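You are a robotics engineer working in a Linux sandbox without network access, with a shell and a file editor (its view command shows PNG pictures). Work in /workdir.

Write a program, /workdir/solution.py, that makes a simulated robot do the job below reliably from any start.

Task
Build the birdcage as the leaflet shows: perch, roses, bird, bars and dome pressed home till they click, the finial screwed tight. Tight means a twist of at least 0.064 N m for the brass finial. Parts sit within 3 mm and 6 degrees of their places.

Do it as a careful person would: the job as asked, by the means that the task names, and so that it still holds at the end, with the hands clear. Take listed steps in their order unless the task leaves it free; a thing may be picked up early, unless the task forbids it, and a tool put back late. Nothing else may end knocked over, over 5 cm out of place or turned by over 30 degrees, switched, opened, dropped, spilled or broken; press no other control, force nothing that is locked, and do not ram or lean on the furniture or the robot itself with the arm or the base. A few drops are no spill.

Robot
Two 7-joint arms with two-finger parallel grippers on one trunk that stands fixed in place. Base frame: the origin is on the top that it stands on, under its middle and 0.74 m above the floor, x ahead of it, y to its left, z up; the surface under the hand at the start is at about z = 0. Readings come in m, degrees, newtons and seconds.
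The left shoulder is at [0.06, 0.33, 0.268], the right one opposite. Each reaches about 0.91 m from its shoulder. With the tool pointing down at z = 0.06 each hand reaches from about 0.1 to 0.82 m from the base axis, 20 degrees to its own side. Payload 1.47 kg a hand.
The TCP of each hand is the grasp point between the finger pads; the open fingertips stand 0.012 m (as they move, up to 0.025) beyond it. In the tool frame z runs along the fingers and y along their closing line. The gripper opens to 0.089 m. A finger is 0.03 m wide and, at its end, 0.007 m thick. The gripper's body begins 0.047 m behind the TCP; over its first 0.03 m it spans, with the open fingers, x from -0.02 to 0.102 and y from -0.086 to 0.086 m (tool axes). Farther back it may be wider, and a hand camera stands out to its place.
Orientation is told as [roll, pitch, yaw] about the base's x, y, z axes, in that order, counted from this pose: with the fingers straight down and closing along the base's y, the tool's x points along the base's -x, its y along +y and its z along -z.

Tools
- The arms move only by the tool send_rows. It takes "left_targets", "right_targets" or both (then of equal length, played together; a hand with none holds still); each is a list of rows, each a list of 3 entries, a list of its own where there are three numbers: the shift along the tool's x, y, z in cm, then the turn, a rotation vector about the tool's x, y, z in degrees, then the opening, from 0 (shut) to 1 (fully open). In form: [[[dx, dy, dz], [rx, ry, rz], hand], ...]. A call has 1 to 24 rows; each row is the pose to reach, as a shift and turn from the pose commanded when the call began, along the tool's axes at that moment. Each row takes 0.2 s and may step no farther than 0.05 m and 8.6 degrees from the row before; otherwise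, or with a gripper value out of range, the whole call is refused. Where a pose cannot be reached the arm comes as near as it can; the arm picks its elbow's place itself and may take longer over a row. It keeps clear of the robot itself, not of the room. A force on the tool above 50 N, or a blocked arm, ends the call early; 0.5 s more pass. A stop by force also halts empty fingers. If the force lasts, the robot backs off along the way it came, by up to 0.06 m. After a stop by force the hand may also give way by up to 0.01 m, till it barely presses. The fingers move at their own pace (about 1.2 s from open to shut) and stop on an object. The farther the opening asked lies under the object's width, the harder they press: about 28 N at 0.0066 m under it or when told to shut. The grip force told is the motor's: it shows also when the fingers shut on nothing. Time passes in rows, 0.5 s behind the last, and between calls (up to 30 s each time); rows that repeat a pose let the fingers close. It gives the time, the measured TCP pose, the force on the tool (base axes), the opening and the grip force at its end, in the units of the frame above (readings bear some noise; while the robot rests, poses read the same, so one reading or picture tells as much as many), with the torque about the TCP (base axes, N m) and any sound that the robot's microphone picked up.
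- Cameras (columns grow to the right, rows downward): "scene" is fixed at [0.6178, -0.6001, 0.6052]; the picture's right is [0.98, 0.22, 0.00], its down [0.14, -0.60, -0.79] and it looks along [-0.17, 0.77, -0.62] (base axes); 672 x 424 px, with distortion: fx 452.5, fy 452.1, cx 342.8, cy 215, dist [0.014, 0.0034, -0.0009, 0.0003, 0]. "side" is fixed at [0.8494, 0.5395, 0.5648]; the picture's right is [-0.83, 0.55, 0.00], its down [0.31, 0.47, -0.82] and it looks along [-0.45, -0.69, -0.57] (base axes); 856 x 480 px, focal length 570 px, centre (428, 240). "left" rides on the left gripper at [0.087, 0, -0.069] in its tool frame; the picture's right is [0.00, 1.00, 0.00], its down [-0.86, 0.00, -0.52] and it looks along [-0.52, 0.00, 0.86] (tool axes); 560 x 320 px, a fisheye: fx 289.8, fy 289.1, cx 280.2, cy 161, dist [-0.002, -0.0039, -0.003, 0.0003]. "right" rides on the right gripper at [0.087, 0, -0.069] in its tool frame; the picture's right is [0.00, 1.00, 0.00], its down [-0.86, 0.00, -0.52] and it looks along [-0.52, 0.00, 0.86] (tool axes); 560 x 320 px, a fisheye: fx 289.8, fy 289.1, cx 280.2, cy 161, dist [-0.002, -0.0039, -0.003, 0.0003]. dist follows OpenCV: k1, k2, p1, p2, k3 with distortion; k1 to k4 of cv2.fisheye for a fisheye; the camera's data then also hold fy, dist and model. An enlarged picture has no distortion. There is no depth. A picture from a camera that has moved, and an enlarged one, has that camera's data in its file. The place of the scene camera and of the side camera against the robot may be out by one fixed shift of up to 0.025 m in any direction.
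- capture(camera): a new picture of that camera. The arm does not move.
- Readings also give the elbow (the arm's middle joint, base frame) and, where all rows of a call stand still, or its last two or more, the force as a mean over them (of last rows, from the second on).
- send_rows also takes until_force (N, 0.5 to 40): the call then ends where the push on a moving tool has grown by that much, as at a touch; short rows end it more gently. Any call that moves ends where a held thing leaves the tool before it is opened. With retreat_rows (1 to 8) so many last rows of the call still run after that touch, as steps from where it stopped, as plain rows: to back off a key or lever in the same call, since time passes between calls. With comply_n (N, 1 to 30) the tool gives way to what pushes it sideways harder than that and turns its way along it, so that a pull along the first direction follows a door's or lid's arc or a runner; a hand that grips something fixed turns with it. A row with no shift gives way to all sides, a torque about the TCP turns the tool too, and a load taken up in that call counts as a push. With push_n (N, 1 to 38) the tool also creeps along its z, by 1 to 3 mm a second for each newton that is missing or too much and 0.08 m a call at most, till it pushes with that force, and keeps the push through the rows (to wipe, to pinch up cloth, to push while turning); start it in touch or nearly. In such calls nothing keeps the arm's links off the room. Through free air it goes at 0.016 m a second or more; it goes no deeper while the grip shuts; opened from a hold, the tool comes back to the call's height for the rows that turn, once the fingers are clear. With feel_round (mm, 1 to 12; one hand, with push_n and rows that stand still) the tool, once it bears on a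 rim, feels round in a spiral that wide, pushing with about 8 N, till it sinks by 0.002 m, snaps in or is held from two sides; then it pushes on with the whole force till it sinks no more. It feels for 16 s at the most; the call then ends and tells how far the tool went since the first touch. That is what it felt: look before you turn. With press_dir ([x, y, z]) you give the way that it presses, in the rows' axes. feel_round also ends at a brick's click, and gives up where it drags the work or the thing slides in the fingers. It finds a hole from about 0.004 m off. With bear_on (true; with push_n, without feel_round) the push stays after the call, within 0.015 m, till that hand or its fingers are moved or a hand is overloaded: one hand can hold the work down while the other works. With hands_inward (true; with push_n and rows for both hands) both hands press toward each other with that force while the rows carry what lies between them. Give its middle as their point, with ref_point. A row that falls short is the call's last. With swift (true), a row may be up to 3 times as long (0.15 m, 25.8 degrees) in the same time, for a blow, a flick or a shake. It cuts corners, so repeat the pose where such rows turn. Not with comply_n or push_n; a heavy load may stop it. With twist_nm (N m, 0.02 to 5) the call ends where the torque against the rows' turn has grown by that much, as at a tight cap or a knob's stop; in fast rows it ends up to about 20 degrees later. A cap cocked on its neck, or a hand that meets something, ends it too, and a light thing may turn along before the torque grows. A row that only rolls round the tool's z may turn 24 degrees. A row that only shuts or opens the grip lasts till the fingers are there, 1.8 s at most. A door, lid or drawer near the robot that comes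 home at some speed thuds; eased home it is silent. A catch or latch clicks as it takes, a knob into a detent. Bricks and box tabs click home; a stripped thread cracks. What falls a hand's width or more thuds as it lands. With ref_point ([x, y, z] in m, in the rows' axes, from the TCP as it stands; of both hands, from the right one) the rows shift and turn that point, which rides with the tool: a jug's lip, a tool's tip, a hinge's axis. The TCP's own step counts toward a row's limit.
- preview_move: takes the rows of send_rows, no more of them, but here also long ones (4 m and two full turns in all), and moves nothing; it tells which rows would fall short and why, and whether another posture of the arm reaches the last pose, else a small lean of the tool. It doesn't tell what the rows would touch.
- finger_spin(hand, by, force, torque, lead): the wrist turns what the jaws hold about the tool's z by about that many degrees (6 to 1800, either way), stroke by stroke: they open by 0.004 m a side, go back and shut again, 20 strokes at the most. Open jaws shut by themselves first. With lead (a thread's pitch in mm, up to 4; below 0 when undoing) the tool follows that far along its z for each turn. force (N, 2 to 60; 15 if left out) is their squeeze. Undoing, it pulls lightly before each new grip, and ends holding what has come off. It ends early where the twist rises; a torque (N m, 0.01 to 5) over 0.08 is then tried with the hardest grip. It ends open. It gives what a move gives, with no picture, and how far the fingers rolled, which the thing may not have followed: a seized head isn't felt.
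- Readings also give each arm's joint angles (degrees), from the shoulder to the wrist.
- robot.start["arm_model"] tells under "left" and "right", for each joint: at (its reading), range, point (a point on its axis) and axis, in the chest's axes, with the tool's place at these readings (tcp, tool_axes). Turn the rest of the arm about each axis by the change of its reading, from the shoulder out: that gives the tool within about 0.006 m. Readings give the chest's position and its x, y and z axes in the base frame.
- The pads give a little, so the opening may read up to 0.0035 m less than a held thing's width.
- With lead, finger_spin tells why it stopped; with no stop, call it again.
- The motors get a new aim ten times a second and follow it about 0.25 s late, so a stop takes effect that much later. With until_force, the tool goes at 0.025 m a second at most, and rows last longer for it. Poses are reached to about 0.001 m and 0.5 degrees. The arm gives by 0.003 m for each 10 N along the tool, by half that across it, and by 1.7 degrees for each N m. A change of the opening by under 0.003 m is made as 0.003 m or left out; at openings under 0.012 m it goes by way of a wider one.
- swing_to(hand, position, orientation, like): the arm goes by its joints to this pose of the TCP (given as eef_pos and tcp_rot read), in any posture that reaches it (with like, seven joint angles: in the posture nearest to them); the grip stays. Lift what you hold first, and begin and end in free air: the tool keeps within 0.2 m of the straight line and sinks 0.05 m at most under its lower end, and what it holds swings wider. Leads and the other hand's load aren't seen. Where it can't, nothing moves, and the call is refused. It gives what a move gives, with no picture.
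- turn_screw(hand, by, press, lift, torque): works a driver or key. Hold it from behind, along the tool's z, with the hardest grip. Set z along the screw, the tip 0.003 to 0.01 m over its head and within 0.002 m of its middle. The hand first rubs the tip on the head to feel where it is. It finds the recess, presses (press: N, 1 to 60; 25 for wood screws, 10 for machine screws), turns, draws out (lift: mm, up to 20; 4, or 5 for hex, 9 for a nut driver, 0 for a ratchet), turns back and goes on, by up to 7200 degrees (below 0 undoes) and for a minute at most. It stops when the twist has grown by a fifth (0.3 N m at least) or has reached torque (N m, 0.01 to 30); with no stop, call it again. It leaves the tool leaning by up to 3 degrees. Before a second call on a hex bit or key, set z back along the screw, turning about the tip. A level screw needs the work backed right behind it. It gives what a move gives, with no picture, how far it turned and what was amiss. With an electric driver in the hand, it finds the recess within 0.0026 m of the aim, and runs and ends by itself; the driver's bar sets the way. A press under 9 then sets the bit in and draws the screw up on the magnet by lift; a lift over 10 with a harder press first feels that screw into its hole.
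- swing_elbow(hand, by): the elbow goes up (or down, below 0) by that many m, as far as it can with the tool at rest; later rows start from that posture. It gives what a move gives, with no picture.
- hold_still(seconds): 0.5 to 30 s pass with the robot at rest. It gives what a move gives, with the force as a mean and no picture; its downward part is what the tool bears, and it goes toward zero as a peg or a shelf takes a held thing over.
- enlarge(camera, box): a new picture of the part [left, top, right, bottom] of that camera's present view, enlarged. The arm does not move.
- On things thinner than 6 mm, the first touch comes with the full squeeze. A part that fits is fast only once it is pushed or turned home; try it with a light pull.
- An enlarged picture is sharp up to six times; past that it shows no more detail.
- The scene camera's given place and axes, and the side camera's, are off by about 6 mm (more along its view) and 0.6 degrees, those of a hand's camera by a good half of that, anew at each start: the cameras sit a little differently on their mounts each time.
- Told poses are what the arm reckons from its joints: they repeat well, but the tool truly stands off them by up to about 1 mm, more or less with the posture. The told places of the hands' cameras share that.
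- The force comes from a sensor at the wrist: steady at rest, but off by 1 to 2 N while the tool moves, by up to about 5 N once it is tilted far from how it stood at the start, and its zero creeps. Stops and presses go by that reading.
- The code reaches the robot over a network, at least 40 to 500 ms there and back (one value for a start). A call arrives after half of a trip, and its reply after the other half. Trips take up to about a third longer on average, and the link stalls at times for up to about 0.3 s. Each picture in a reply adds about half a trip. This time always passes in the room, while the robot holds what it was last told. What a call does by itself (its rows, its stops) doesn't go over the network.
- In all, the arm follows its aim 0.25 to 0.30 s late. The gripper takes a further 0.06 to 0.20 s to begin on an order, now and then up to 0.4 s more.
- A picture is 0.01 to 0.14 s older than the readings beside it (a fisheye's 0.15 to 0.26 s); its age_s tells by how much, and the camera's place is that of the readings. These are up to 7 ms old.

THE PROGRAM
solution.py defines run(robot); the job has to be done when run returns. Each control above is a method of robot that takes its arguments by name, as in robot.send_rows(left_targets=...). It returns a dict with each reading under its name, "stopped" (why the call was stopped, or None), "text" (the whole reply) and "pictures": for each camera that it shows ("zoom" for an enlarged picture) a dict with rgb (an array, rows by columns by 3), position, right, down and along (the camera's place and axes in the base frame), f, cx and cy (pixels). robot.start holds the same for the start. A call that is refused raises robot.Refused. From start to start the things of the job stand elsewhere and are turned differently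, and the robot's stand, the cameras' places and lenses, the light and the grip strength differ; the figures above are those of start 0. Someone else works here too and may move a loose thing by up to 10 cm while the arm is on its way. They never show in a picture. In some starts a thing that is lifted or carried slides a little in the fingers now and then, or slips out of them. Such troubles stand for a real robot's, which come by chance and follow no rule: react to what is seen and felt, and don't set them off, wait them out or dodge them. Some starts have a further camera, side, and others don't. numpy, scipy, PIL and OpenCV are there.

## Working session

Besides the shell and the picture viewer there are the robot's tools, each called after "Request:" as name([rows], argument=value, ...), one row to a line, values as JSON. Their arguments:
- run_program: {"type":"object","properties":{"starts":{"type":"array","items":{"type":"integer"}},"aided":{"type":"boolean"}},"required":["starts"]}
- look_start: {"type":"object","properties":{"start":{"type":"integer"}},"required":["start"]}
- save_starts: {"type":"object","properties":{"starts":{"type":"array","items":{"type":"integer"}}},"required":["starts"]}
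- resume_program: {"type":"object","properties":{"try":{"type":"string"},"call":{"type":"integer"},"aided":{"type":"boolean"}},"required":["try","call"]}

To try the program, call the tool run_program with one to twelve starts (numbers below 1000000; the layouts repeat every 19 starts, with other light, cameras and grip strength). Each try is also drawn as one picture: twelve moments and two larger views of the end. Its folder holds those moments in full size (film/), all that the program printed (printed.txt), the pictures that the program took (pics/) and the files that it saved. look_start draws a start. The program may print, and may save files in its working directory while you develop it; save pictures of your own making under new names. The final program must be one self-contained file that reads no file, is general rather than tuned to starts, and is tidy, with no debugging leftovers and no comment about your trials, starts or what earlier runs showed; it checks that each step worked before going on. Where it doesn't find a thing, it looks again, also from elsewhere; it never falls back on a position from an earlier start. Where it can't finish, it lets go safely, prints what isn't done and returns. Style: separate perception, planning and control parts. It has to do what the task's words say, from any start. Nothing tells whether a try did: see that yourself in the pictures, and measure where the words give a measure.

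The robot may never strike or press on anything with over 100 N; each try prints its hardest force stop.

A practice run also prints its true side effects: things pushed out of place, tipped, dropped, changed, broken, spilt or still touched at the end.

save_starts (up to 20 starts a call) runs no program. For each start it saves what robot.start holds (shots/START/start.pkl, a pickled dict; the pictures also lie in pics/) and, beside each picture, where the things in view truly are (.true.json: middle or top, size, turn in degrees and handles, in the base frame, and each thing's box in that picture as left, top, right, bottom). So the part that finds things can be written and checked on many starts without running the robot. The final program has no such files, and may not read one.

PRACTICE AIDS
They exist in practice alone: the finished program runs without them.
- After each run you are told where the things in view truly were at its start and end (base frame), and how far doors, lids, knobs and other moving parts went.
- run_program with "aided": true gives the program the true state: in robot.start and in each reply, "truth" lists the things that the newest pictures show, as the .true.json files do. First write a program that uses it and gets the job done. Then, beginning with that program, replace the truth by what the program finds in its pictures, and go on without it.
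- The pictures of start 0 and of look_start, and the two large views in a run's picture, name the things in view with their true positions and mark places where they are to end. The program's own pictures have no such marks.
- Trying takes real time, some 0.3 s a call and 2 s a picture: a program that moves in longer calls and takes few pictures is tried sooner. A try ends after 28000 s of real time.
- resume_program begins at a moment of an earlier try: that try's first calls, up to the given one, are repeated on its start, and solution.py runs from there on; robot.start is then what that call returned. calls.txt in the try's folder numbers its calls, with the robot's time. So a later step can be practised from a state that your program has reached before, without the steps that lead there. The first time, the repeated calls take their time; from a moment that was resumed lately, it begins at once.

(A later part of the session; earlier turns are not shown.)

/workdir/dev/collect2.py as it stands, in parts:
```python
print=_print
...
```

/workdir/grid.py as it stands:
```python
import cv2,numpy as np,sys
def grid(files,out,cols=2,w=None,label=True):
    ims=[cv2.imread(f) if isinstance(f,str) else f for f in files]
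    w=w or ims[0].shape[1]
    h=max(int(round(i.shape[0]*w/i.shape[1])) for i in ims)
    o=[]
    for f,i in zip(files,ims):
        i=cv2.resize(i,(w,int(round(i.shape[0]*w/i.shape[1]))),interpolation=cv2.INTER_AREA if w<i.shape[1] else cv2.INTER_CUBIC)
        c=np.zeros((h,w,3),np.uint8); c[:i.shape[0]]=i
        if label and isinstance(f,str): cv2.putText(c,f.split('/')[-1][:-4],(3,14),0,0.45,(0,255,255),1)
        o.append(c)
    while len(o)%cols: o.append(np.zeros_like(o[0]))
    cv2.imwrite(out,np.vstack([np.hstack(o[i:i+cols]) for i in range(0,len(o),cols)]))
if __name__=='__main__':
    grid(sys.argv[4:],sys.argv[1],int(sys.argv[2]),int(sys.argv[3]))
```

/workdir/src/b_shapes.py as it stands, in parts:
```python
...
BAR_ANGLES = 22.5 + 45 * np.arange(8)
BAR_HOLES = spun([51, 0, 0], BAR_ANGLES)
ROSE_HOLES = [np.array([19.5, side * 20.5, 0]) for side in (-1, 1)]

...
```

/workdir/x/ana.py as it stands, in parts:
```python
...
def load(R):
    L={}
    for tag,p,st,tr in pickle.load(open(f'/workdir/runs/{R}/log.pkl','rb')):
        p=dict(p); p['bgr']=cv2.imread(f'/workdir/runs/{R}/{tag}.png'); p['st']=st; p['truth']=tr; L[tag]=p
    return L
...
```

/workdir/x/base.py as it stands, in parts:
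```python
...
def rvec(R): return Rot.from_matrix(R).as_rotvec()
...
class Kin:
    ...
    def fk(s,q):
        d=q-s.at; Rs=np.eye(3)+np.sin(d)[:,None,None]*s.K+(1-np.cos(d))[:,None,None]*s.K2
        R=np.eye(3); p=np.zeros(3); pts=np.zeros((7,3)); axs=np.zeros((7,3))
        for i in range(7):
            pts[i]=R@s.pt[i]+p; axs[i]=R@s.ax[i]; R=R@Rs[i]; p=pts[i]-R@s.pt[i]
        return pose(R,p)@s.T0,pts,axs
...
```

```bash
cd /workdir; cat dev/lib.py; cat dev/t2.py; cat x/base.py
```

```text
import pickle,glob,sys,time
sys.path.insert(0,'/workdir')
from grid import grid
import os
for _f in sorted(glob.glob('/workdir/src/*.py')):
    if os.path.basename(_f)[0]<=os.environ.get('UPTO','z'): exec(compile(open(_f).read(),_f,'exec'))
np.set_printoptions(precision=4,suppress=True,linewidth=170)
CAM0=pose(np.array([[0,1,0],[-0.856,0,-0.517],[-0.517,0,0.856]]).T,[0.087,0,-0.068]); CAM0[:3,:3]=Rotation.from_matrix(CAM0[:3,:3]).as_matrix()
def tool_of(st,h): return pose(Rotation.from_euler('xyz',st[h+'_tcp_rot'],degrees=True).as_matrix()@FINGERS_DOWN,st[h+'_eef_pos'])
class Rec:
    def __init__(s,run):
        s.run=run; s.d={t[0]:t for t in pickle.load(open(f'/workdir/runs/{run}/rec.pkl','rb'))}; s.eye={'left':CAM0,'right':CAM0}
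    def bgr(s,tag): return cv2.imread(f'/workdir/runs/{s.run}/{tag}.png')
    def tool(s,tag,h=None): return tool_of(s.d[tag][2],h or s.d[tag][4])
    def truth(s,name,tag=None):
        out={}
        for t in ([s.d[tag]] if tag else s.d.values()):
            for x in t[3]:
                if name in x['name']: out[tuple(x['centre'])]=x
        return list(out.values())
    def view(s,tag):
        _,p,st,tr,h=s.d[tag]; p=dict(p); p['rgb']=s.bgr(tag)[:,:,::-1].copy(); pic=Picture(p); pic.bgr=s.bgr(tag)
        return View(pic,tool_of(st,h)@s.eye[h],np.zeros(pic.lab.shape[:2],np.uint8))
    def calibrate(s,verbose=False):
        for h in('left','right'):
            vs=[s.view(f'cal_{h}{i}') for i in range(3)]
            f=fit(PLINTH,pose(position=[0.38,0,0.028]),vs,spread((5,5,0.05),(0.2,0.2,3)),reach=0.012,camera_leeway=spread(4,0.5))
            s.eye[h]=CAM0@f.camera_error; s.plinth=f.place
            if verbose: print(s.run,h,round(f.score,2),f.place[:3,3],np.degrees(turn_vector(f.place[:3,:3])).round(2),(f.camera_error[:3,3]*1000).round(2),np.degrees(turn_vector(f.camera_error[:3,:3])).round(2))
        return s
def bright(im,g=0.7): return (255*(im/255.)**g).astype(np.uint8)
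def overlay(view,items,im=None,col=(0,255,0),k=1):
    im=bright(view.picture.bgr) if im is None else im
    im=im.copy(); im[view.hidden>0]=im[view.hidden>0]//2+np.uint8([60,0,0])
    if k!=1: im=cv2.resize(im,None,fx=k,fy=k,interpolation=cv2.INTER_CUBIC)
    for sh,pl in items:
        for u in outline(sh,pl,view)[1]: cv2.circle(im,tuple(np.round(((u+0.5)*k-0.5)*16).astype(int)),12,col,-1,cv2.LINE_AA,4)
    return im
def ortho(view,O,U,V,ur,vr,s=20,step=2):
    """mm ranges; s px per mm"""
    us=np.arange(ur[0],ur[1],1/s); vs=np.arange(vr[1],vr[0],-1/s); uu,vv=np.meshgrid(us,vs)
    q=view.project(O+uu.reshape(-1,1)*MM*U+vv.reshape(-1,1)*MM*V).reshape(*uu.shape,2)
    im=bright(sampled(view.picture.bgr,q),0.6); ov=im.copy()
    for u in np.arange(np.ceil(ur[0]/step)*step,ur[1],step):
        x=int((u-ur[0])*s); cv2.line(ov,(x,0),(x,9999),(255,255,0) if round(u)%10 else (0,0,255),1)
    for v in np.arange(np.ceil(vr[0]/step)*step,vr[1],step):
        y=int((vr[1]-v)*s); cv2.line(ov,(0,y),(9999,y),(255,255,0) if round(v)%10 else (0,0,255),1)
    im=cv2.addWeighted(im,0.8,ov,0.2,0)
    for u in np.arange(np.ceil(ur[0]/10)*10,ur[1],10): cv2.putText(im,f'{u:.0f}',(int((u-ur[0])*s),12),0,0.4,(0,255,255),1)
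    for v in np.arange(np.ceil(vr[0]/10)*10,vr[1],10): cv2.putText(im,f'{v:.0f}',(0,int((vr[1]-v)*s)),0,0.4,(0,255,255),1)
    return im
from lib import *
from scipy.optimize import least_squares
H=np.array([ORIGIN]+ROSE_HOLES+BAR_HOLES)*MM
def blobs(v,place):
    L=v.picture.lab; out=[]
    u=v.project(carry(place,H))
    yel=L[...,2]; g=L[...,0]
    dark=((g<0.62*cv2.medianBlur(g.astype(np.uint8),41))&(yel<14)).astype(np.uint8)
    n,lab,st,c=cv2.connectedComponentsWithStats(dark)
    ok=[i for i in range(1,n) if 60<st[i,4]<1500 and st[i,4]>0.65*st[i,2]*st[i,3]]
    for j,p in enumerate(u):
        i=min(ok,key=lambda i:np.linalg.norm(c[i]-p))
        if np.linalg.norm(c[i]-p)<28: out.append((j,c[i]))
    return out
def calib(R,h,Hm=H):
    vs=[R.view(f'cal_{h}{i}') for i in range(3)]; P0=pose(position=[0.38,0,0.028])
    f=fit(PLINTH,P0,vs,spread((5,5,0.05),(0.2,0.2,3)),reach=0.012,camera_leeway=spread(4,0.5))
    obs=[blobs(replace(v,camera=v.camera@f.camera_error),f.place) for v in vs]
    sc=np.r_[spread((5,5,0.05),(0.2,0.2,3)),spread(4,0.5)]
    def pl(x): x=x*sc; return twisted(P0,x[:6],P0[:3,3]),twisted(np.eye(4),x[6:],ORIGIN)
    def res(x):
        P,E=pl(x); return np.r_[np.concatenate([(replace(v,camera=v.camera@E).project(carry(P,Hm[[j for j,_ in o]]))-np.array([c for _,c in o])).ravel() for v,o in zip(vs,obs)])/0.5,x]
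    r=least_squares(res,np.zeros(12),loss='soft_l1'); P,E=pl(r.x)
    pts=[[] for _ in H]
    for v,o in zip(vs,obs):
        w=replace(v,camera=inverse(P)@v.camera@E)
        for j,c in o: pts[j].append(w.on_level(c,0)[0])
    return P,E,pts,np.std(r.fun[:-12])*0.5
if __name__=='__main__':
  allp=[[] for _ in H]; eyes={}
  for r in sorted(glob.glob('/workdir/runs/01[12]_*')):
    if 'start16' in r: continue
    R=Rec(r.split('/')[-1])
    for h in('left','right'):
        P,E,pts,rms=calib(R,h); eyes[R.run,h]=(CAM0@E,P)
        print(R.run,h,P[:3,3],np.degrees(turn_vector(P[:3,:3])).round(2),(E[:3,3]*1000).round(2),np.degrees(turn_vector(E[:3,:3])).round(2),round(rms,2))
        for a,b in zip(allp,pts): a+=b
  for a in allp: m=np.median(a,0)*1000; print(m.round(2),np.hypot(*m[:2]).round(2),bearing(m).round(2),len(a))
  pickle.dump(eyes,open('/workdir/dev/eyes.pkl','wb'))
  R.eye={h:eyes[R.run,h][0] for h in R.eye}; v=R.view('cal_right1'); P=eyes[R.run,'right'][1]
  a=ortho(v,P[:3,3],P[:3,0],P[:3,1],(-8,68),(-8,30),s=14)
  b=ortho(R.view('cal_right0'),P[:3,3],P[:3,0],P[:3,1],(-8,68),(-8,30),s=14)
  cv2.imwrite('/workdir/v/a.png',np.vstack([a,b]))
import numpy as np, cv2, pickle, time, math
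from scipy.spatial.transform import Rotation as Rot
from scipy.optimize import least_squares
np.set_printoptions(precision=4,suppress=True,linewidth=170)
DOWN=np.diag([-1.,1.,-1.])
def unit(v):
    v=np.asarray(v,float); return v/np.linalg.norm(v)
def rot(v): return Rot.from_rotvec(v).as_matrix()
def rotd(axis,deg): return rot(unit(axis)*np.radians(deg))
def rvec(R): return Rot.from_matrix(R).as_rotvec()
def pose(R,p):
    T=np.eye(4); T[:3,:3]=R; T[:3,3]=p; return T
def inv(T): return pose(T[:3,:3].T,-T[:3,:3].T@T[:3,3])
def rpy(a): return Rot.from_euler('xyz',a,degrees=True).as_matrix()@DOWN
def to_rpy(R): return Rot.from_matrix(R@DOWN).as_euler('xyz',degrees=True)
X,Y,Z=np.eye(3)
CAM=pose(np.array([[0,1,0],[-0.8563,0,-0.5165],[-0.5165,0,0.8563]]).T,[0.087,0,-0.069])
def look_pose(target,dist,az,el,roll=180):
    """tool pose whose camera stands at azimuth az, elevation el from target"""
    d=np.array([np.cos(np.radians(az))*np.cos(np.radians(el)),np.sin(np.radians(az))*np.cos(np.radians(el)),np.sin(np.radians(el))])
    al=-d; r=np.array([-np.sin(np.radians(az)),np.cos(np.radians(az)),0.]); dn=np.cross(al,r)
    C=pose(rotd(al,roll)@np.array([r,dn,al]).T,np.array(target)+dist*d)
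    return C@inv(CAM)
def project(p,P):
    P=np.atleast_2d(P); R=np.array([p['right'],p['down'],p['along']]); c=(P-p['position'])@R.T
    f,fy=p['f'],p.get('fy',p['f']); m=p.get('model')
    if m=='fisheye':
        r=np.hypot(c[:,0],c[:,1]); th=np.arctan2(r,c[:,2]); k=p['dist']
        s=th*(1+k[0]*th**2+k[1]*th**4+k[2]*th**6+k[3]*th**8)/np.maximum(r,1e-12); x,y=c[:,0]*s,c[:,1]*s
    else:
        x,y=c[:,0]/c[:,2],c[:,1]/c[:,2]
        if m=='radial':
            k=p['dist']; r2=x*x+y*y; s=1+k[0]*r2+k[1]*r2**2+k[4]*r2**3
            x,y=x*s+2*k[2]*x*y+k[3]*(r2+2*x*x),y*s+k[2]*(r2+2*y*y)+2*k[3]*x*y
    return np.c_[f*x+p['cx'],fy*y+p['cy']]
class Kin:
    def __init__(s,m):
        s.at=np.radians(m['at']); s.lo,s.hi=np.radians(m['range']).T
        s.pt=np.array(m['point'])+[0,0,0.268]; s.ax=np.array([unit(a) for a in m['axis']])
        s.T0=pose(Rot.from_matrix(np.array(m['tool_axes']).T).as_matrix(),np.array(m['tcp'])+[0,0,0.268])
        s.K=np.array([[[0,-a[2],a[1]],[a[2],0,-a[0]],[-a[1],a[0],0]] for a in s.ax]); s.K2=s.K@s.K
    def fk(s,q):
        d=q-s.at; Rs=np.eye(3)+np.sin(d)[:,None,None]*s.K+(1-np.cos(d))[:,None,None]*s.K2
        R=np.eye(3); p=np.zeros(3); pts=np.zeros((7,3)); axs=np.zeros((7,3))
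        for i in range(7):
            pts[i]=R@s.pt[i]+p; axs[i]=R@s.ax[i]; R=R@Rs[i]; p=pts[i]-R@s.pt[i]
        return pose(R,p)@s.T0,pts,axs
    def ik(s,T,q,it=60,margin=0.08):
        q=q.copy()
        for _ in range(it):
            F,pts,axs=s.fk(q); e=np.r_[T[:3,3]-F[:3,3],0.3*rvec(T[:3,:3]@F[:3,:3].T)]
            n=np.linalg.norm(e)
            if n<2e-4: return q
            J=np.vstack([np.cross(axs,F[:3,3]-pts).T,0.3*axs.T])
            q=np.clip(q+J.T@np.linalg.solve(J@J.T+1e-4*np.eye(6),e*min(1,0.15/n)),s.lo+margin,s.hi-margin)
        return None
class Rig:
    def __init__(s,robot):
        s.r=robot; s.last=robot.start; s.open={h:min(1,s.last[h+'_grip_width']/0.0888) for h in('left','right')}
        s.kin={h:Kin(robot.start['arm_model'][h]) for h in s.open} if 'arm_model' in robot.start else None
        s.log=[]; s.cam={}; s.n=0
    def call(s,name,**k):
        r=getattr(s.r,name)(**k); s.n+=1
        if 'left_eef_pos' in r: s.last=r
        return r
    def T(s,h): return pose(rpy(s.last[h+'_tcp_rot']),s.last[h+'_eef_pos'])
    def q(s,h): return np.radians(s.last[h+'_joint angles'])
    def say(s,h,tag=''):
        r=s.last; extra=[l for l in r['text'].split('\n') if not l.startswith(('left','right','chest','time_s'))]
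        print(f'#{s.n}',tag,'t',r['time_s'],r[h+'_eef_pos'],r[h+'_tcp_rot'],'F',r[h+'_ft_force'],'M',r[h+'_ft_torque'],'w',r[h+'_grip_width'],r[h+'_gripper_force'],r['stopped'] or '',extra or '')
    def rows(s,T0,T,o,step=0.03,turn=6.,n=None):
        D=inv(T0)@T; v=np.degrees(rvec(D[:3,:3])); d=D[:3,3]
        n=n or max(1,int(np.ceil(max(np.linalg.norm(d)/step,np.linalg.norm(v)/turn))))
        return [[list(map(float,d*100*i/n)),list(map(float,v*i/n)),float(o)] for i in range(1,n+1)]
    def move(s,h,T,o=None,step=0.03,turn=6.,hold=0,**k):
        if o is not None: s.open[h]=o
        for _ in range(6):
            rows=s.rows(s.T(h),T,s.open[h],step,turn); rows+=rows[-1:]*hold
            r=s.call('send_rows',**{h+'_targets':rows[:24]},**k)
            if r['stopped'] or len(rows)<=24: break
        if r['stopped'] and not k: s.say(h,'STOP')
        return r
    def grip(s,h,w):
        s.open[h]=float(np.clip(w/0.0888,0,1)); return s.call('send_rows',**{h+'_targets':[[[0,0,0],[0,0,0],s.open[h]]]})
    def swing(s,h,T,like=None):
        k={} if like is None else {'like':list(map(float,np.degrees(like)))}
        return s.call('swing_to',hand=h,position=list(map(float,T[:3,3])),orientation=list(map(float,to_rpy(T[:3,:3]))),**k)
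    def keep(s,tag,r):
        p=next(iter(r['pictures'].values())); cv2.imwrite(f'{tag}.png',p['rgb'][:,:,::-1])
        p={k:v for k,v in p.items() if k!='rgb'}
        s.log.append((tag,p,{k:v for k,v in s.last.items() if k not in('pictures','text','arm_model')},r.get('truth')))
        pickle.dump(s.log,open('log.pkl','wb')); return p
    def snap(s,cam,tag):
        r=s.call('capture',camera=cam); s.cam[cam]=s.keep(tag,r); s.truth=r.get('truth'); return r
    def camera(s,cam):
        if cam not in s.cam: s.cam[cam]={k:v for k,v in s.r.start['pictures'][cam].items() if k!='rgb'} if cam in s.r.start.get('pictures',{}) else s.keep('tmp',s.call('capture',camera=cam))
        p=dict(s.cam[cam])
        if cam in s.open:
            C=s.T(cam)@CAM; p.update(right=C[:3,0],down=C[:3,1],along=C[:3,2],position=C[:3,3])
        return p
    def zoom(s,cam,P,size,tag):
        p=s.camera(cam); u=project(p,P)[0]; h=max(size/np.linalg.norm(P-p['position'])*p['f']/2,12)
        r=s.call('enlarge',camera=cam,box=[float(u[0]-h),float(u[1]-h),float(u[0]+h),float(u[1]+h)]); s.keep(tag,r); s.truth=r.get('truth'); return r
    def thing(s,name,show=True):
        t=s.truth['things'] if isinstance(s.truth,dict) else s.truth
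        o=[x for x in t if name in x['name']]
        if show:
            for x in o: print('   truth',x['name'],x['centre'],x['yaw'],x['tilt'],x['foot_top_z'])
        return o
HOME={'left':np.radians([50,-10,-30,110,0,75,0]),'right':np.radians([50,-10,-30,110,0,75,0])}
def best_ik(k,T,q0,ref=None):
    best=None
    for j7 in (-130,0,130):
      for j5 in (0,):
        q=np.radians([50,0,-25,100,j5,75,j7]); s=k.ik(T,q)
        if s is None: continue
        c=np.sum((s[:6]-q[:6])**2)+0.1*abs(s[6]-q0[6])
        if best is None or c<best[0]: best=(c,s)
    return None if best is None else best[1]
def fly(g,h,T):
    q=best_ik(g.kin[h],T,g.q(h)); 
    try: g.swing(h,T,q)
    except g.r.Refused as e: print('refused',e)
    g.say(h); print('   want',T[:3,3],to_rpy(T[:3,:3]),None if q is None else np.degrees(q).round(1),g.last[h+'_joint angles'])
def tip(w): return 0.012+np.sqrt(0.055**2-(0.035465-(0.0888-w)/2)**2)-0.042039
def vert(x,y,ztip,w,yaw): return pose(rpy([0,0,yaw]),[x,y,ztip+tip(w)])
def shift(T,v): T=T.copy(); T[:3,3]+=v; return T
def settle(g,h,T):
    g.move(h,T,hold=1)
    if np.linalg.norm(g.T(h)[:3,3]-T[:3,3])>0.0003: g.move(h,T,hold=1)
def step(g,h,v,n=1,**k):
    d=g.T(h)[:3,:3].T@np.array(v,float)
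    r=g.call('send_rows',**{h+'_targets':[[list(map(float,d*100*i/n)),[0,0,0],g.open[h]] for i in range(1,n+1)]},**k); return r
def pick(g,h,x,y,ztip,w,yaw,wo=None,up=0.06,fl=True):
    T=vert(x,y,ztip,w,yaw); g.grip(h,wo or w+0.016)
    if fl: fly(g,h,shift(T,[0,0,max(0.06,0.2-T[2,3])]))
    g.move(h,shift(T,[0,0,0.01])); settle(g,h,T); g.grip(h,0); g.say(h,'gripped'); g.move(h,shift(T,[0,0,up])); g.say(h,'lifted'); return T
def extra(r): return [l for l in r['text'].split('\n') if not l.startswith(('left','right','chest','time_s'))]
def push(g,h,F,n=4,**k):
    r=g.call('send_rows',**{h+'_targets':[[[0,0,0],[0,0,0],g.open[h]]]*n},push_n=F,**k); g.say(h,f'push{F}'); return r
import builtins
_LOG=[]
def _print(*a,**k):
    with open('out.txt','a') as f: builtins.print(*a,file=f,**k)
def frame(z,x):
    z=unit(z); x=unit(x-z*(z@np.array(x,float))); return np.array([x,np.cross(z,x),z]).T
class Hand:
    """command-tracking hand for experiments"""
    def __init__(s,g,h): s.g=g; s.h=h; s.C=g.T(h)
    def fly(s,T):
        q=best_ik(s.g.kin[s.h],T,s.g.q(s.h)); s.g.swing(s.h,T,q); s.C=T.copy()
    def go(s,T,n=None,hold=0,step=0.03,**k):
        rows=s.g.rows(s.C,T,s.g.open[s.h],step,6.,n); rows+=rows[-1:]*hold
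        r=s.g.call('send_rows',**{s.h+'_targets':rows},**k)
        if r['stopped']:
            d=T[:3,3]-s.C[:3,3]; t=(s.g.T(s.h)[:3,3]-s.C[:3,3])@d/(d@d+1e-12); s.C=shift(s.C,d*t)
            if not k: s.say('STOP')
        else: s.C=T.copy()
        return r
    def by(s,v,**k): return s.go(shift(s.C,v),**k)
    def at(s,x=None,y=None,z=None,**k):
        T=s.C.copy()
        for i,v in enumerate((x,y,z)):
            if v is not None: T[i,3]=v
        return s.go(T,**k)
    def grip(s,w): return s.g.grip(s.h,w)
    def say(s,tag): s.g.say(s.h,tag)
    def touch(s,d,F=2): r=s.by([0,0,-d],n=max(2,min(24,int(d/0.0015))),until_force=F); s.say('touch'); return r
    def push(s,F,n=4,**k):
        r=push(s.g,s.h,F,n,**k); s.rebase(); return r
    def rebase(s):
        F=np.array(s.g.last[s.h+'_ft_force']); s.C=shift(s.g.T(s.h),-F*[0.00015,0.00015,0.0003])
    def p(s): return s.g.T(s.h)[:3,3]
```

View /workdir/start0/pics/000_side.png

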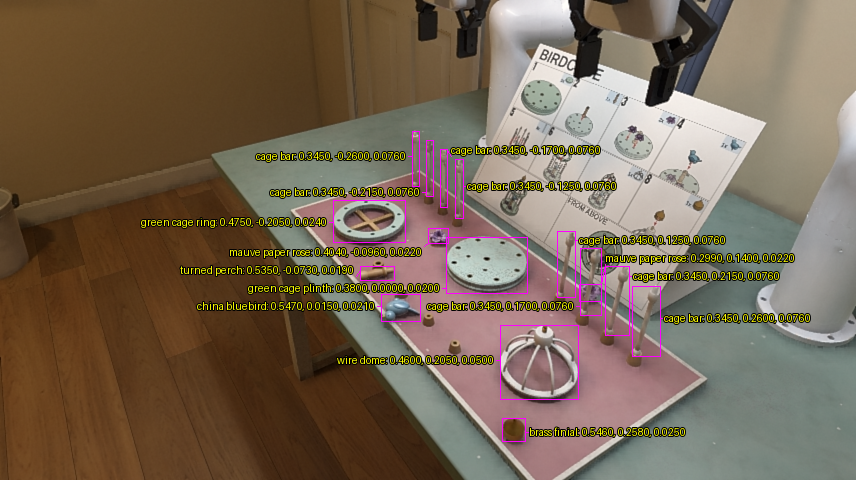

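```bash
cd /workdir; cat dev/collect.py dev/collect2.py; ls runs/011_start3 runs/012_start18 runs/012_start4 runs/012_start0 v; cat dump.py; python3 dump.py 0 | head -40
```

```text
print=_print
class Rec:
    def __init__(s,g): s.g=g; s.items=[]; s.n=0
    def save(s,tag,cam,r):
        p=dict(next(iter(r['pictures'].values()))); st={k:v for k,v in s.g.last.items() if k not in('pictures','text','arm_model','truth')}
        cv2.imwrite(f'{tag}.png',p.pop('rgb')[:,:,::-1]); s.items.append((tag,p,st,r.get('truth'),cam)); pickle.dump(s.items,open('rec.pkl','wb'))
    def wide(s,h,tag): s.save(tag,h,s.g.call('capture',camera=h))
    def zoom(s,h,P,size,tag,aspect=1):
        p=s.g.camera(h); u=project(p,P)[0]; a=max(size/np.linalg.norm(P-p['position'])*p['f']/2,46.7); a=min(a,159)
        u=np.clip(u,[a*aspect,a],[560-a*aspect,320-a])
        s.save(tag,h,s.g.call('enlarge',camera=h,box=[float(u[0]-a*aspect),float(u[1]-a),float(u[0]+a*aspect),float(u[1]+a)]))
def cam_pose(target,dist,along,up):
    """tool pose; camera looks along `along`, the fingers lie toward `up` in the picture"""
    al=unit(along); dn=unit(np.array(up,float)-al*(al@np.array(up,float))); r=np.cross(dn,al)
    return pose(np.array([r,dn,al]).T,np.array(target)-dist*al)@inv(CAM)
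def run(robot):
    g=Rig(robot); H={h:Hand(g,h) for h in('left','right')}; rec=Rec(g); S={'left':1,'right':-1}
    tr=robot.start['truth']; P=np.array([t for t in tr if 'plinth' in t['name']][0]['centre']); dy=P[1]
    def park(h): H[h].fly(pose(rpy([0,0,90*S[h]]),[0.42,0.40*S[h],0.30]))
    def find(n): return [t for t in tr if n in t['name']]
    park('left')
    for h in('right','left'):
        s=S[h]
        for i,y in enumerate((0.3,0.1)):
            H[h].fly(cam_pose([0.43,y*s,0],0.36,[0,0,-1],[-1,0,0])); rec.wide(h,f'sv_{h}{i}')
        for i,yaw in enumerate((60,150,240)):
            H[h].fly(pose(rpy([0,0,yaw*s]),[P[0],P[1],0.17])); rec.zoom(h,P+[0,0,0.008],0.14,f'cal_{h}{i}')
        for t in find('perch')+find('bird')+find('rose')+find('finial')+find('dome')+find('ring')+[b for b in find('bar') if abs(abs(b['centre'][1]-dy)-0.17)<0.01]:
            c=np.array(t['centre']); n=t['name'].split()[-1]
            if (c[1]-dy)*s<0 or (c[1]==dy and s<0): continue
            k=sum(n in x[0] for x in rec.items)
            for j,yaw in enumerate((90,180) if n in('perch','bluebird','rose') else (150,)):
                H[h].fly(pose(rpy([0,0,yaw*s]),[c[0],c[1],0.2 if n=='bar' else 0.17])); rec.zoom(h,c,{'dome':0.13,'ring':0.14,'bar':0.11}.get(n,0.075),f'{n}{k+j}')
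        park(h)
print=_print
class Rec:
    def __init__(s,g): s.g=g; s.items=[]; s.n=0
    def save(s,tag,cam,r):
        p=dict(next(iter(r['pictures'].values()))); st={k:v for k,v in s.g.last.items() if k not in('pictures','text','arm_model','truth')}
        cv2.imwrite(f'{tag}.png',p.pop('rgb')[:,:,::-1]); s.items.append((tag,p,st,r.get('truth'),cam)); pickle.dump(s.items,open('rec.pkl','wb'))
    def wide(s,h,tag): s.save(tag,h,s.g.call('capture',camera=h))
    def zoom(s,h,P,size,tag,aspect=1):
        p=s.g.camera(h); u=project(p,P)[0]; a=max(size/np.linalg.norm(P-p['position'])*p['f']/2,46.7); a=min(a,159)
        u=np.clip(u,[a*aspect,a],[560-a*aspect,320-a])
        s.save(tag,h,s.g.call('enlarge',camera=h,box=[float(u[0]-a*aspect),float(u[1]-a),float(u[0]+a*aspect),float(u[1]+a)]))
def cam_pose(target,dist,along,up):
    """tool pose; camera looks along `along`, the fingers lie toward `up` in the picture"""
    al=unit(along); dn=unit(np.array(up,float)-al*(al@np.array(up,float))); r=np.cross(dn,al)
    return pose(np.array([r,dn,al]).T,np.array(target)-dist*al)@inv(CAM)

def run(robot):
    g=Rig(robot); H={h:Hand(g,h) for h in('left','right')}; rec=Rec(g); S={'left':1,'right':-1}; O={'left':'right','right':'left'}
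    tr=robot.start['truth']
    def park(h): H[h].fly(pose(rpy([0,0,90*S[h]]),[0.42,0.40*S[h],0.30]))
    def find(n): return [t for t in tr if n in t['name']]
    park('left')
    for h in('right','left'):
        for i,yaw in enumerate((40,140,240)):
            H[h].fly(pose(rpy([0,0,yaw*S[h]]),[0.38,0,0.17])); rec.zoom(h,np.array([0.38,0,0.028]),0.14,f'cal_{h}{i}')
        park(h)
    def gauge(h,name,depths,size,dist=0.2,tilt=25,lift=0):
        s=S[h]; o=O[h]; G=np.array([0.47,0,0.24]); al=np.array([0,s*np.cos(np.radians(25)),-np.sin(np.radians(25))])
        Rt=rotd(X,-s*tilt)
        for i,yaw in enumerate((40,140,240)):
            R=Rt@rpy([0,0,yaw*s]); H[h].fly(pose(R,G-R[:,2]*np.mean(depths)))
            if i==0: H[o].fly(cam_pose(G,dist,al,Z))
            for j,d in enumerate(depths): rec.zoom(o,g.T(h)[:3,3]+R[:,2]*d,size,f'g_{name}{i}{j}')
        rec.zoom(h,g.T(h)[:3,3]+R[:,2]*depths[-1],size,f'own_{name}'); rec.wide(h,f'ownw_{name}'); H[h].say('gauged')
        park(o)
    def pick(h,x,y,ztip,w,yaw,wo=None,close=0):
        T=vert(x,y,ztip,w,yaw); H[h].grip(wo or w+0.014); H[h].fly(shift(T,[0,0,max(0.06,0.2-T[2,3])])); H[h].go(T); H[h].grip(close); H[h].say('grip'); H[h].by([0,0,0.2]); return T
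    def back(h,T,w):
        H[h].fly(shift(T,[0,0,0.2])); H[h].go(shift(T,[0,0,0.012])); H[h].touch(0.016); H[h].grip(w); H[h].by([0,0,0.15])
    if find('perch')[0]['tilt']==0:
        T=pick('right',0.525,-0.085,0.048,0.014,-90); gauge('right','perch',[0.035],0.065); back('right',T,0.03)
        T=pick('right',0.345,-0.26,0.112,0.012,-90); gauge('right','bar',[0.015,0.125],0.055,0.22); back('right',T,0.026)
        T=pick('right',0.555,-0.017,0.0235,0.03,-150); gauge('right','rose',[0.025],0.055); back('right',T,0.046)
    elif find('bird')[0]['tilt']==0:
        c=find('bird')[0]['centre']
        T=pick('right',0.525,-0.015,0.034,0.022,-90); gauge('right','bird',[0.025],0.07); back('right',T,0.04)
        h='right'; A=H[h]; A.grip(0); log=[]
        for x,y,yaw in ((0.46,0.03,-150),(0.42,-0.31,-90),(0.56,-0.05,-60)):
            T=vert(x,y,0.016,0,yaw); A.fly(shift(T,[0,0,0.15])); A.go(T); F0=np.r_[g.last[h+'_ft_force'],g.last[h+'_ft_torque']]
            for d in (0.008,0.011,0.014):
                A.go(shift(T,[0,0,-d]),n=3,hold=1); A.say('press'); log.append((A.C,g.T(h),g.q(h),np.r_[g.last[h+'_ft_force'],g.last[h+'_ft_torque']]-F0))
            A.go(shift(T,[0,0,0.15]))
        pickle.dump((log,robot.start['arm_model']),open('press.pkl','wb'))
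    else:
        c=find('dome')[0]['centre']
        T=pick('left',c[0],c[1],0.071,0.022,90); gauge('left','dome',[0.02,0.06],0.11,0.24); back('left',T,0.04)
        c=find('finial')[0]['centre']
        T=pick('left',c[0],c[1],c[2]-0.0135+0.006,0.024,90); gauge('left','finial',[0.015],0.055); back('left',T,0.04); park('left')
        T=pick('right',0.475,-0.205,0.021,0.07,-90,wo=0.058,close=0.0888); gauge('right','ring',[0.02],0.14,0.26,tilt=10); g.zoom('scene',g.T('right')[:3,3],0.2,'ringhold')
        back('right',T,0.058)
runs/011_start3:
bar0.png
bar1.png
bluebird0.png
bluebird1.png
cal_left0.png
cal_left1.png
cal_left2.png
cal_right0.png
cal_right1.png
cal_right2.png
calls.txt
dome0.png
film
film.png
finial0.png
perch0.png
perch1.png
pics
printed.txt
rec.pkl
ring0.png
rose0.png
rose1.png
rose2.png
rose3.png
solution.py
sv_left0.png
sv_left1.png
sv_right0.png
sv_right1.png

runs/012_start0:
cal_left0.png
cal_left1.png
cal_left2.png
cal_right0.png
cal_right1.png
cal_right2.png
calls.txt
film
film.png
g_dome00.png
g_dome01.png
g_dome10.png
g_dome11.png
g_dome20.png
g_dome21.png
g_finial00.png
g_finial10.png
g_finial20.png
g_ring00.png
g_ring10.png
g_ring20.png
log.pkl
out.txt
own_dome.png
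own_finial.png
own_ring.png
ownw_dome.png
ownw_finial.png
ownw_ring.png
pics
printed.txt
rec.pkl
ringhold.png
solution.py

runs/012_start18:
cal_left0.png
cal_left1.png
cal_left2.png
cal_right0.png
cal_right1.png
cal_right2.png
calls.txt
film
film.png
g_bar00.png
g_bar01.png
g_bar10.png
g_bar11.png
g_bar20.png
g_bar21.png
g_perch00.png
g_perch10.png
g_perch20.png
g_rose00.png
g_rose10.png
g_rose20.png
out.txt
own_bar.png
own_perch.png
own_rose.png
ownw_bar.png
ownw_perch.png
ownw_rose.png
pics
printed.txt
rec.pkl
solution.py

runs/012_start4:
cal_left0.png
cal_left1.png
cal_left2.png
cal_right0.png
cal_right1.png
cal_right2.png
calls.txt
film
film.png
g_bird00.png
g_bird10.png
g_bird20.png
out.txt
own_bird.png
ownw_bird.png
pics
press.pkl
printed.txt
rec.pkl
solution.py

v:
a.png
b.png
scene_grid.png
side_grid.png
import json,glob,pickle,sys
for s in map(int,sys.argv[1:]):
    d=pickle.load(open(f'shots/{s}/start.pkl','rb'))
    print('=====',s,list(d['pictures']),d['left_eef_pos'],d['right_eef_pos'],d['left_tcp_rot'],d['chest position'],d['pictures']['scene']['position'],d['pictures'].get('side',{}).get('position'))
    th={}
    for f in glob.glob(f'shots/{s}/pics/*.true.json'):
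        for t in json.load(open(f))['things']:
            th[(t['name'],tuple(t['centre']))]=t
    bars=[]
    for k,t in sorted(th.items()):
        if t['name']=='cage bar': bars.append(t['centre'][:2]); continue
        print('  ',t['name'],t['centre'],t['size'],t['yaw'],t['tilt'],t['foot_top_z'], {a:b for a,b in t.items() if a not in('name','centre','size','yaw','tilt','foot_top_z','box')} or '')
    print('   bars',bars)
===== 0 ['scene', 'right', 'left', 'side'] [0.3564, 0.1625, 0.3553] [0.3652, -0.1413, 0.3256] [0.0, 0.0, 0.0] [-0.0001, -0.0001, 0.268] [ 0.6178 -0.6001  0.6052] [0.8494 0.5395 0.5648]
   brass finial [0.546, 0.258, 0.025] [0.024, 0.024, 0.027] 126.0 0 [0.011, 0.038] 
   china bluebird [0.547, 0.015, 0.021] [0.055, 0.022, 0.04] 158.0 110 [0.002, 0.041] 
   green cage plinth [0.38, 0.0, 0.02] [0.126, 0.126, 0.017] 90.0 0 [0.011, 0.028] 
   green cage ring [0.475, -0.205, 0.024] [0.122, 0.122, 0.009] 90.0 0 [0.019, 0.028] 
   mauve paper rose [0.299, 0.14, 0.022] [0.032, 0.032, 0.022] 21.0 0 [0.011, 0.034] 
   mauve paper rose [0.404, -0.096, 0.022] [0.032, 0.032, 0.022] -78.0 0 [0.011, 0.034] 
   turned perch [0.535, -0.073, 0.019] [0.018, 0.018, 0.051] 60.0 94 [0.006, 0.033] 
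   wire dome [0.46, 0.205, 0.05] [0.096, 0.096, 0.078] 90.0 0 [0.011, 0.089] 
   bars [[0.345, -0.26], [0.345, -0.215], [0.345, -0.17], [0.345, -0.125], [0.345, 0.125], [0.345, 0.17], [0.345, 0.215], [0.345, 0.26]]
```

```bash
cd /workdir; python3 grid.py v/a.png 4 400 runs/012_start18/cal_right1.png runs/012_start18/g_perch10.png runs/012_start18/g_rose10.png runs/012_start18/g_bar10.png runs/012_start18/g_bar11.png runs/012_start4/g_bird00.png runs/012_start4/g_bird10.png runs/012_start0/g_finial10.png runs/012_start0/g_ring10.png runs/011_start3/dome0.png runs/011_start3/ring0.png runs/011_start3/rose0.png
```

```text
(no output)
```

View /workdir/v/a.png

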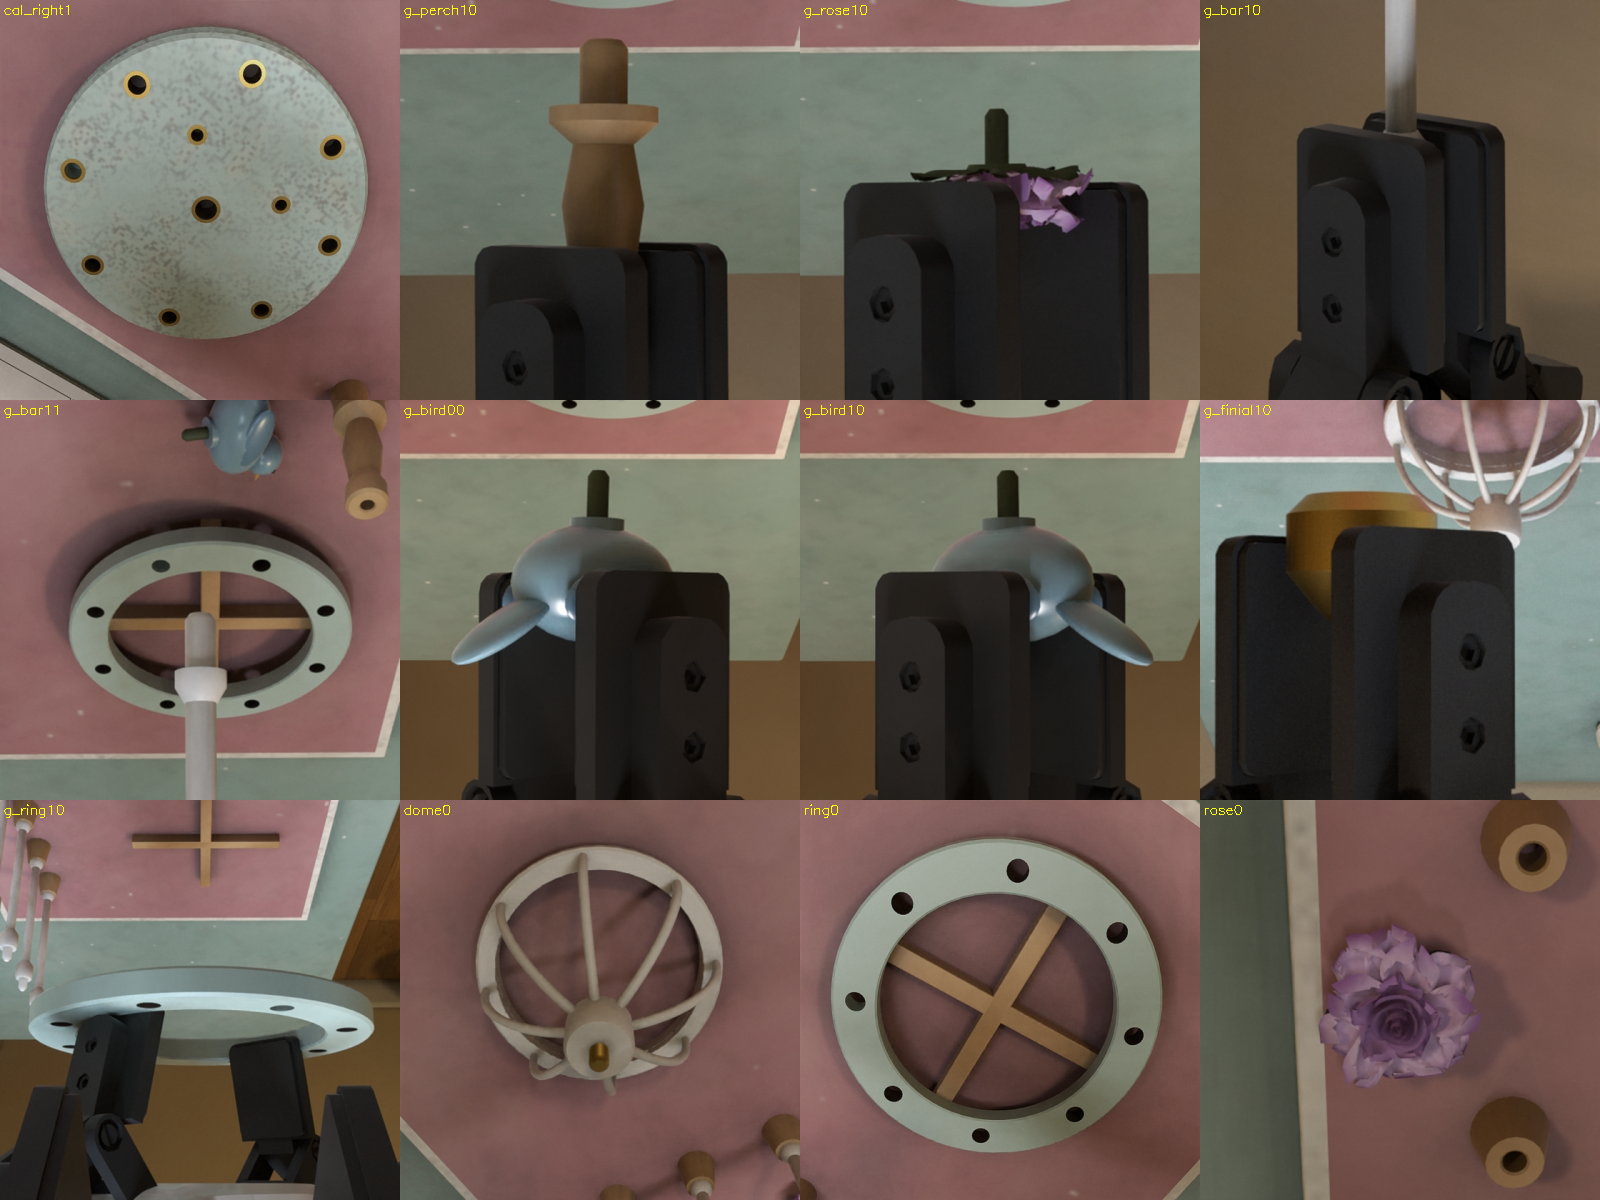

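```bash
cd /workdir; cat > dev/t3.py <<'E'
import sys; sys.path.insert(0,'/workdir/x')
from base import *
log,am=pickle.load(open('/workdir/runs/012_start4/press.pkl','rb'))
k=Kin(am['right'])
A=[];b=[]
for C,T,q,W in log:
    F,pts,axs=k.fk(q); J=np.vstack([np.cross(axs,F[:3,3]-pts).T,axs.T]); tau=J.T@W
    e=np.r_[T[:3,3]-C[:3,3],rvec(T[:3,:3]@C[:3,:3].T)]
    print((T[:3,3]*1000).round(1),(e[:3]*1000).round(2),np.degrees(e[3:]).round(2),W.round(2),tau.round(2))
    s=np.array([1,1,1,.1,.1,.1]); A.append(J*tau*s[:,None]); b.append(e*s)
from scipy.optimize import nnls
c,_=nnls(np.vstack(A),np.concatenate(b)); print(c,1/np.maximum(c,1e-9))
print(((np.vstack(A)@c-np.concatenate(b)).reshape(-1,6)*1000).round(2))
print(am['right']['range'])
E
python3 dev/t3.py
cd dev; sed -i 's/spun(\[51, 0, 0\]/spun([50, 0, 0]/; s/19.5, side \* 20.5/19.1, side * 20.2/' ../src/b_shapes.py; python3 t2.py
```

```text
[460.5  30.3  35.2] [0.5  0.3  2.97] [-0.17 -0.1  -0.1 ] [-2.1  -2.2   5.5  -0.05  0.1   0.01] [-0.12 -2.08 -0.36 -0.4  -0.06  0.43 -0.01]
[460.5  30.3  35.2] [0.5  0.3  5.97] [-0.26 -0.15 -0.1 ] [-4.3  -5.3  12.5  -0.12  0.17  0.02] [-0.55 -4.76 -1.16 -0.97 -0.21  0.88 -0.02]
[460.6  30.4  35.1] [0.6  0.4  8.87] [-0.17 -0.1  -0.1 ] [-5.1  -5.9  17.1  -0.14  0.24  0.02] [-0.51 -6.9  -1.35 -2.06 -0.2   0.84 -0.02]
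[ 420.5 -309.8   35. ] [0.5  0.2  2.77] [-0.   0.2  0.1] [-3.9  -0.4   9.9  -0.05  0.11 -0.02] [-0.09 -2.03 -0.19 -0.73 -0.02  0.33  0.02]
[ 420.6 -309.8   35. ] [0.6  0.2  5.77] [-0.   0.3  0.1] [-8.5  -0.5  19.4  -0.08  0.15  0.  ] [-0.01 -3.92 -0.2  -1.06 -0.06  0.8   0.  ]
[ 420.7 -309.8   35. ] [0.7  0.2  8.77] [-0.   0.4  0.1] [-12.5   -0.6   28.9   -0.08   0.26  -0.01] [ 0.03 -5.89 -0.27 -1.63 -0.06  1.2   0.01]
[560.1 -49.5  35.3] [0.1  0.5  3.07] [0. 0. 0.] [-1.4   0.1   4.3  -0.11  0.07  0.  ] [ 0.44 -2.06  0.19 -0.96  0.02  0.09 -0.  ]
[560.1 -49.5  35.2] [0.1  0.5  5.97] [0. 0. 0.] [-4.3  -1.6  10.6  -0.11  0.16  0.  ] [ 0.41 -4.77 -0.13 -1.67 -0.01  0.52 -0.  ]
[560.2 -49.5  35.2] [0.2  0.5  8.97] [0. 0. 0.] [-7.2  -2.9  16.4  -0.19  0.24  0.  ] [ 0.57 -7.21 -0.25 -2.27 -0.05  0.97 -0.  ]
[0.     0.0026 0.0013 0.     0.0319 0.0101 0.    ] [1.0000e+09 3.8535e+02 7.8146e+02 1.0000e+09 3.1308e+01 9.9134e+01 1.0000e+09]
[[-0.36 -0.22 -0.43  0.39  0.13  0.28]
 [ 0.31 -0.34 -0.07  0.57 -0.01  0.56]
 [ 1.11  0.6  -0.02  0.91 -0.45  0.51]
 [-0.36  0.46 -1.47  0.3  -0.43 -0.14]
 [-0.74  1.13 -3.38  0.56 -0.51 -0.03]
 [-0.9   1.86 -5.17  0.89 -0.68 -0.05]
 [ 0.53  0.42 -0.15  0.37 -0.3  -0.03]
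 [ 0.96  0.77  0.6   0.58 -0.47  0.01]
 [ 1.06  1.09  0.84  0.73 -0.57  0.09]]
[[-175.0, 175.0], [-116.0, 118.0], [-175.0, 175.0], [-3.0, 181.0], [-175.0, 175.0], [-95.0, 178.0], [-175.0, 175.0]]
011_start1 left [ 0.3799 -0.0007  0.028 ] [-0.03  0.03  0.37] [ 0.48 -1.01  9.61] [-0.33  0.   -0.22] 0.88
011_start1 right [0.3792 0.0004 0.028 ] [ 0.02 -0.01  0.21] [-2.21 -2.66 12.04] [-0.09 -0.06 -0.21] 0.28
011_start11 left [0.3797 0.0001 0.028 ] [ 0.08  0.04 -0.36] [-4.34  0.75  7.92] [-0.5   0.04  0.13] 0.21
011_start11 right [ 0.3801 -0.0006  0.028 ] [ 0.02 -0.   -0.05] [ 1.1   0.65 11.71] [-0.24 -0.05 -0.03] 0.21
011_start13 left [0.3805 0.0002 0.028 ] [-0.    0.02 -0.08] [-0.23 -1.26  5.47] [ 0.07 -0.09 -0.2 ] 0.51
011_start13 right [0.3794 0.0001 0.028 ] [-0.18  0.05  0.07] [-1.08  0.22  3.9 ] [-0.22  0.16  0.1 ] 0.24
011_start25 left [0.3796 0.0003 0.028 ] [ 0.1   0.13 -0.18] [-0.8  -0.21  3.93] [-0.21  0.05  0.17] 0.16
011_start25 right [ 0.3798 -0.0003  0.028 ] [-0.07  0.03  0.19] [-3.45 -0.07 12.21] [-0.25 -0.03 -0.14] 0.33
011_start3 left [ 0.3799 -0.0008  0.028 ] [ 0.02 -0.01 -0.15] [ 0.92 -3.71 12.21] [-0.67 -0.12 -0.01] 0.23
011_start3 right [ 0.3802 -0.0001  0.028 ] [-0.05  0.04 -0.1 ] [ 0.92 -1.22 13.93] [0.2  0.17 0.08] 0.17
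011_start5 left [0.3802 0.0006 0.028 ] [0.11 0.2  0.24] [0.54 0.39 9.95] [-0.21 -0.08 -0.11] 0.28
011_start5 right [ 0.3798 -0.0003  0.028 ] [-0.08  0.09  0.18] [ 2.73 -4.97 10.54] [-0.41 -0.22 -0.2 ] 0.24
011_start9 left [0.3801 0.0001 0.028 ] [ 0.01  0.   -0.46] [-0.04 -0.2  10.88] [ 0.08 -0.51  0.05] 0.39
011_start9 right [ 0.3799 -0.0007  0.028 ] [-0.04  0.06  0.52] [ 0.78 -2.64  4.81] [-0.08  0.08 -0.02] 0.99
012_start0 left [0.38   0.0001 0.028 ] [-0.02 -0.04 -0.14] [-0.45 -1.65  8.1 ] [-0.43 -0.01  0.13] 0.32
012_start0 right [ 0.3799 -0.0004  0.028 ] [0.01 0.02 0.12] [ 4.94 -0.58 13.65] [-0.05  0.17  0.02] 0.16
012_start18 left [0.3793 0.0001 0.028 ] [ 0.09  0.18 -0.08] [-0.07  0.49  9.04] [-0.29 -0.32  0.18] 0.6
012_start18 right [ 0.3801 -0.0001  0.028 ] [-0.03 -0.03 -0.2 ] [-3.23 -0.79  7.51] [-0.36  0.26  0.39] 0.38
012_start4 left [0.38   0.0001 0.028 ] [0.05 0.1  0.24] [-0.64  2.59 -0.09] [-0.42  0.09 -0.05] 0.23
012_start4 right [ 0.3797 -0.0002  0.028 ] [ 0.03 -0.05 -0.13] [0.84 1.18 4.54] [-0.57  0.35  0.13] 1.03
[-0.01  0.01  0.  ] 0.01 146.09 60
[ 19.13 -20.2    0.  ] 27.82 -46.56 60
[19.11 20.2   0.  ] 27.8 46.59 60
[46.19 19.15  0.  ] 50.0 22.52 60
[19.12 46.2   0.  ] 50.0 67.52 60
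[-19.07  46.15   0.  ] 49.93 112.45 59
[-46.22  19.12   0.  ] 50.02 157.52 60
[-46.23 -19.15   0.  ] 50.03 -157.5 60
[-19.16 -46.2    0.  ] 50.01 -112.52 60
[ 19.13 -46.19   0.  ] 49.99 -67.51 60
[ 46.18 -19.12   0.  ] 49.99 -22.49 60
```

```bash
cd /workdir; python3 grid.py v/a.png 3 560 runs/011_start3/sv_right0.png runs/011_start3/sv_right1.png runs/011_start3/sv_left1.png runs/011_start9/sv_right1.png runs/011_start9/sv_left1.png runs/011_start9/sv_left0.png runs/011_start11/sv_right1.png runs/011_start13/sv_left1.png runs/011_start5/sv_left0.png runs/011_start1/sv_right1.png runs/011_start25/sv_right1.png runs/011_start16/sv_left0.png
```

```text
[ WARN:0@0.052] global loadsave.cpp:275 findDecoder imread_('runs/011_start16/sv_left0.png'): can't open/read file: check file path/integrity
Traceback (most recent call last):
  File "/workdir/grid.py", line 15, in <module>
    grid(sys.argv[4:],sys.argv[1],int(sys.argv[2]),int(sys.argv[3]))
    ~~~~^^^^^^^^^^^^^^^^^^^^^^^^^^^^^^^^^^^^^^^^^^^^^^^^^^^^^^^^^^^^
  File "/workdir/grid.py", line 5, in grid
    h=max(int(round(i.shape[0]*w/i.shape[1])) for i in ims)
  File "/workdir/grid.py", line 5, in <genexpr>
    h=max(int(round(i.shape[0]*w/i.shape[1])) for i in ims)
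                    ^^^^^^^
AttributeError: 'NoneType' object has no attribute 'shape'
```

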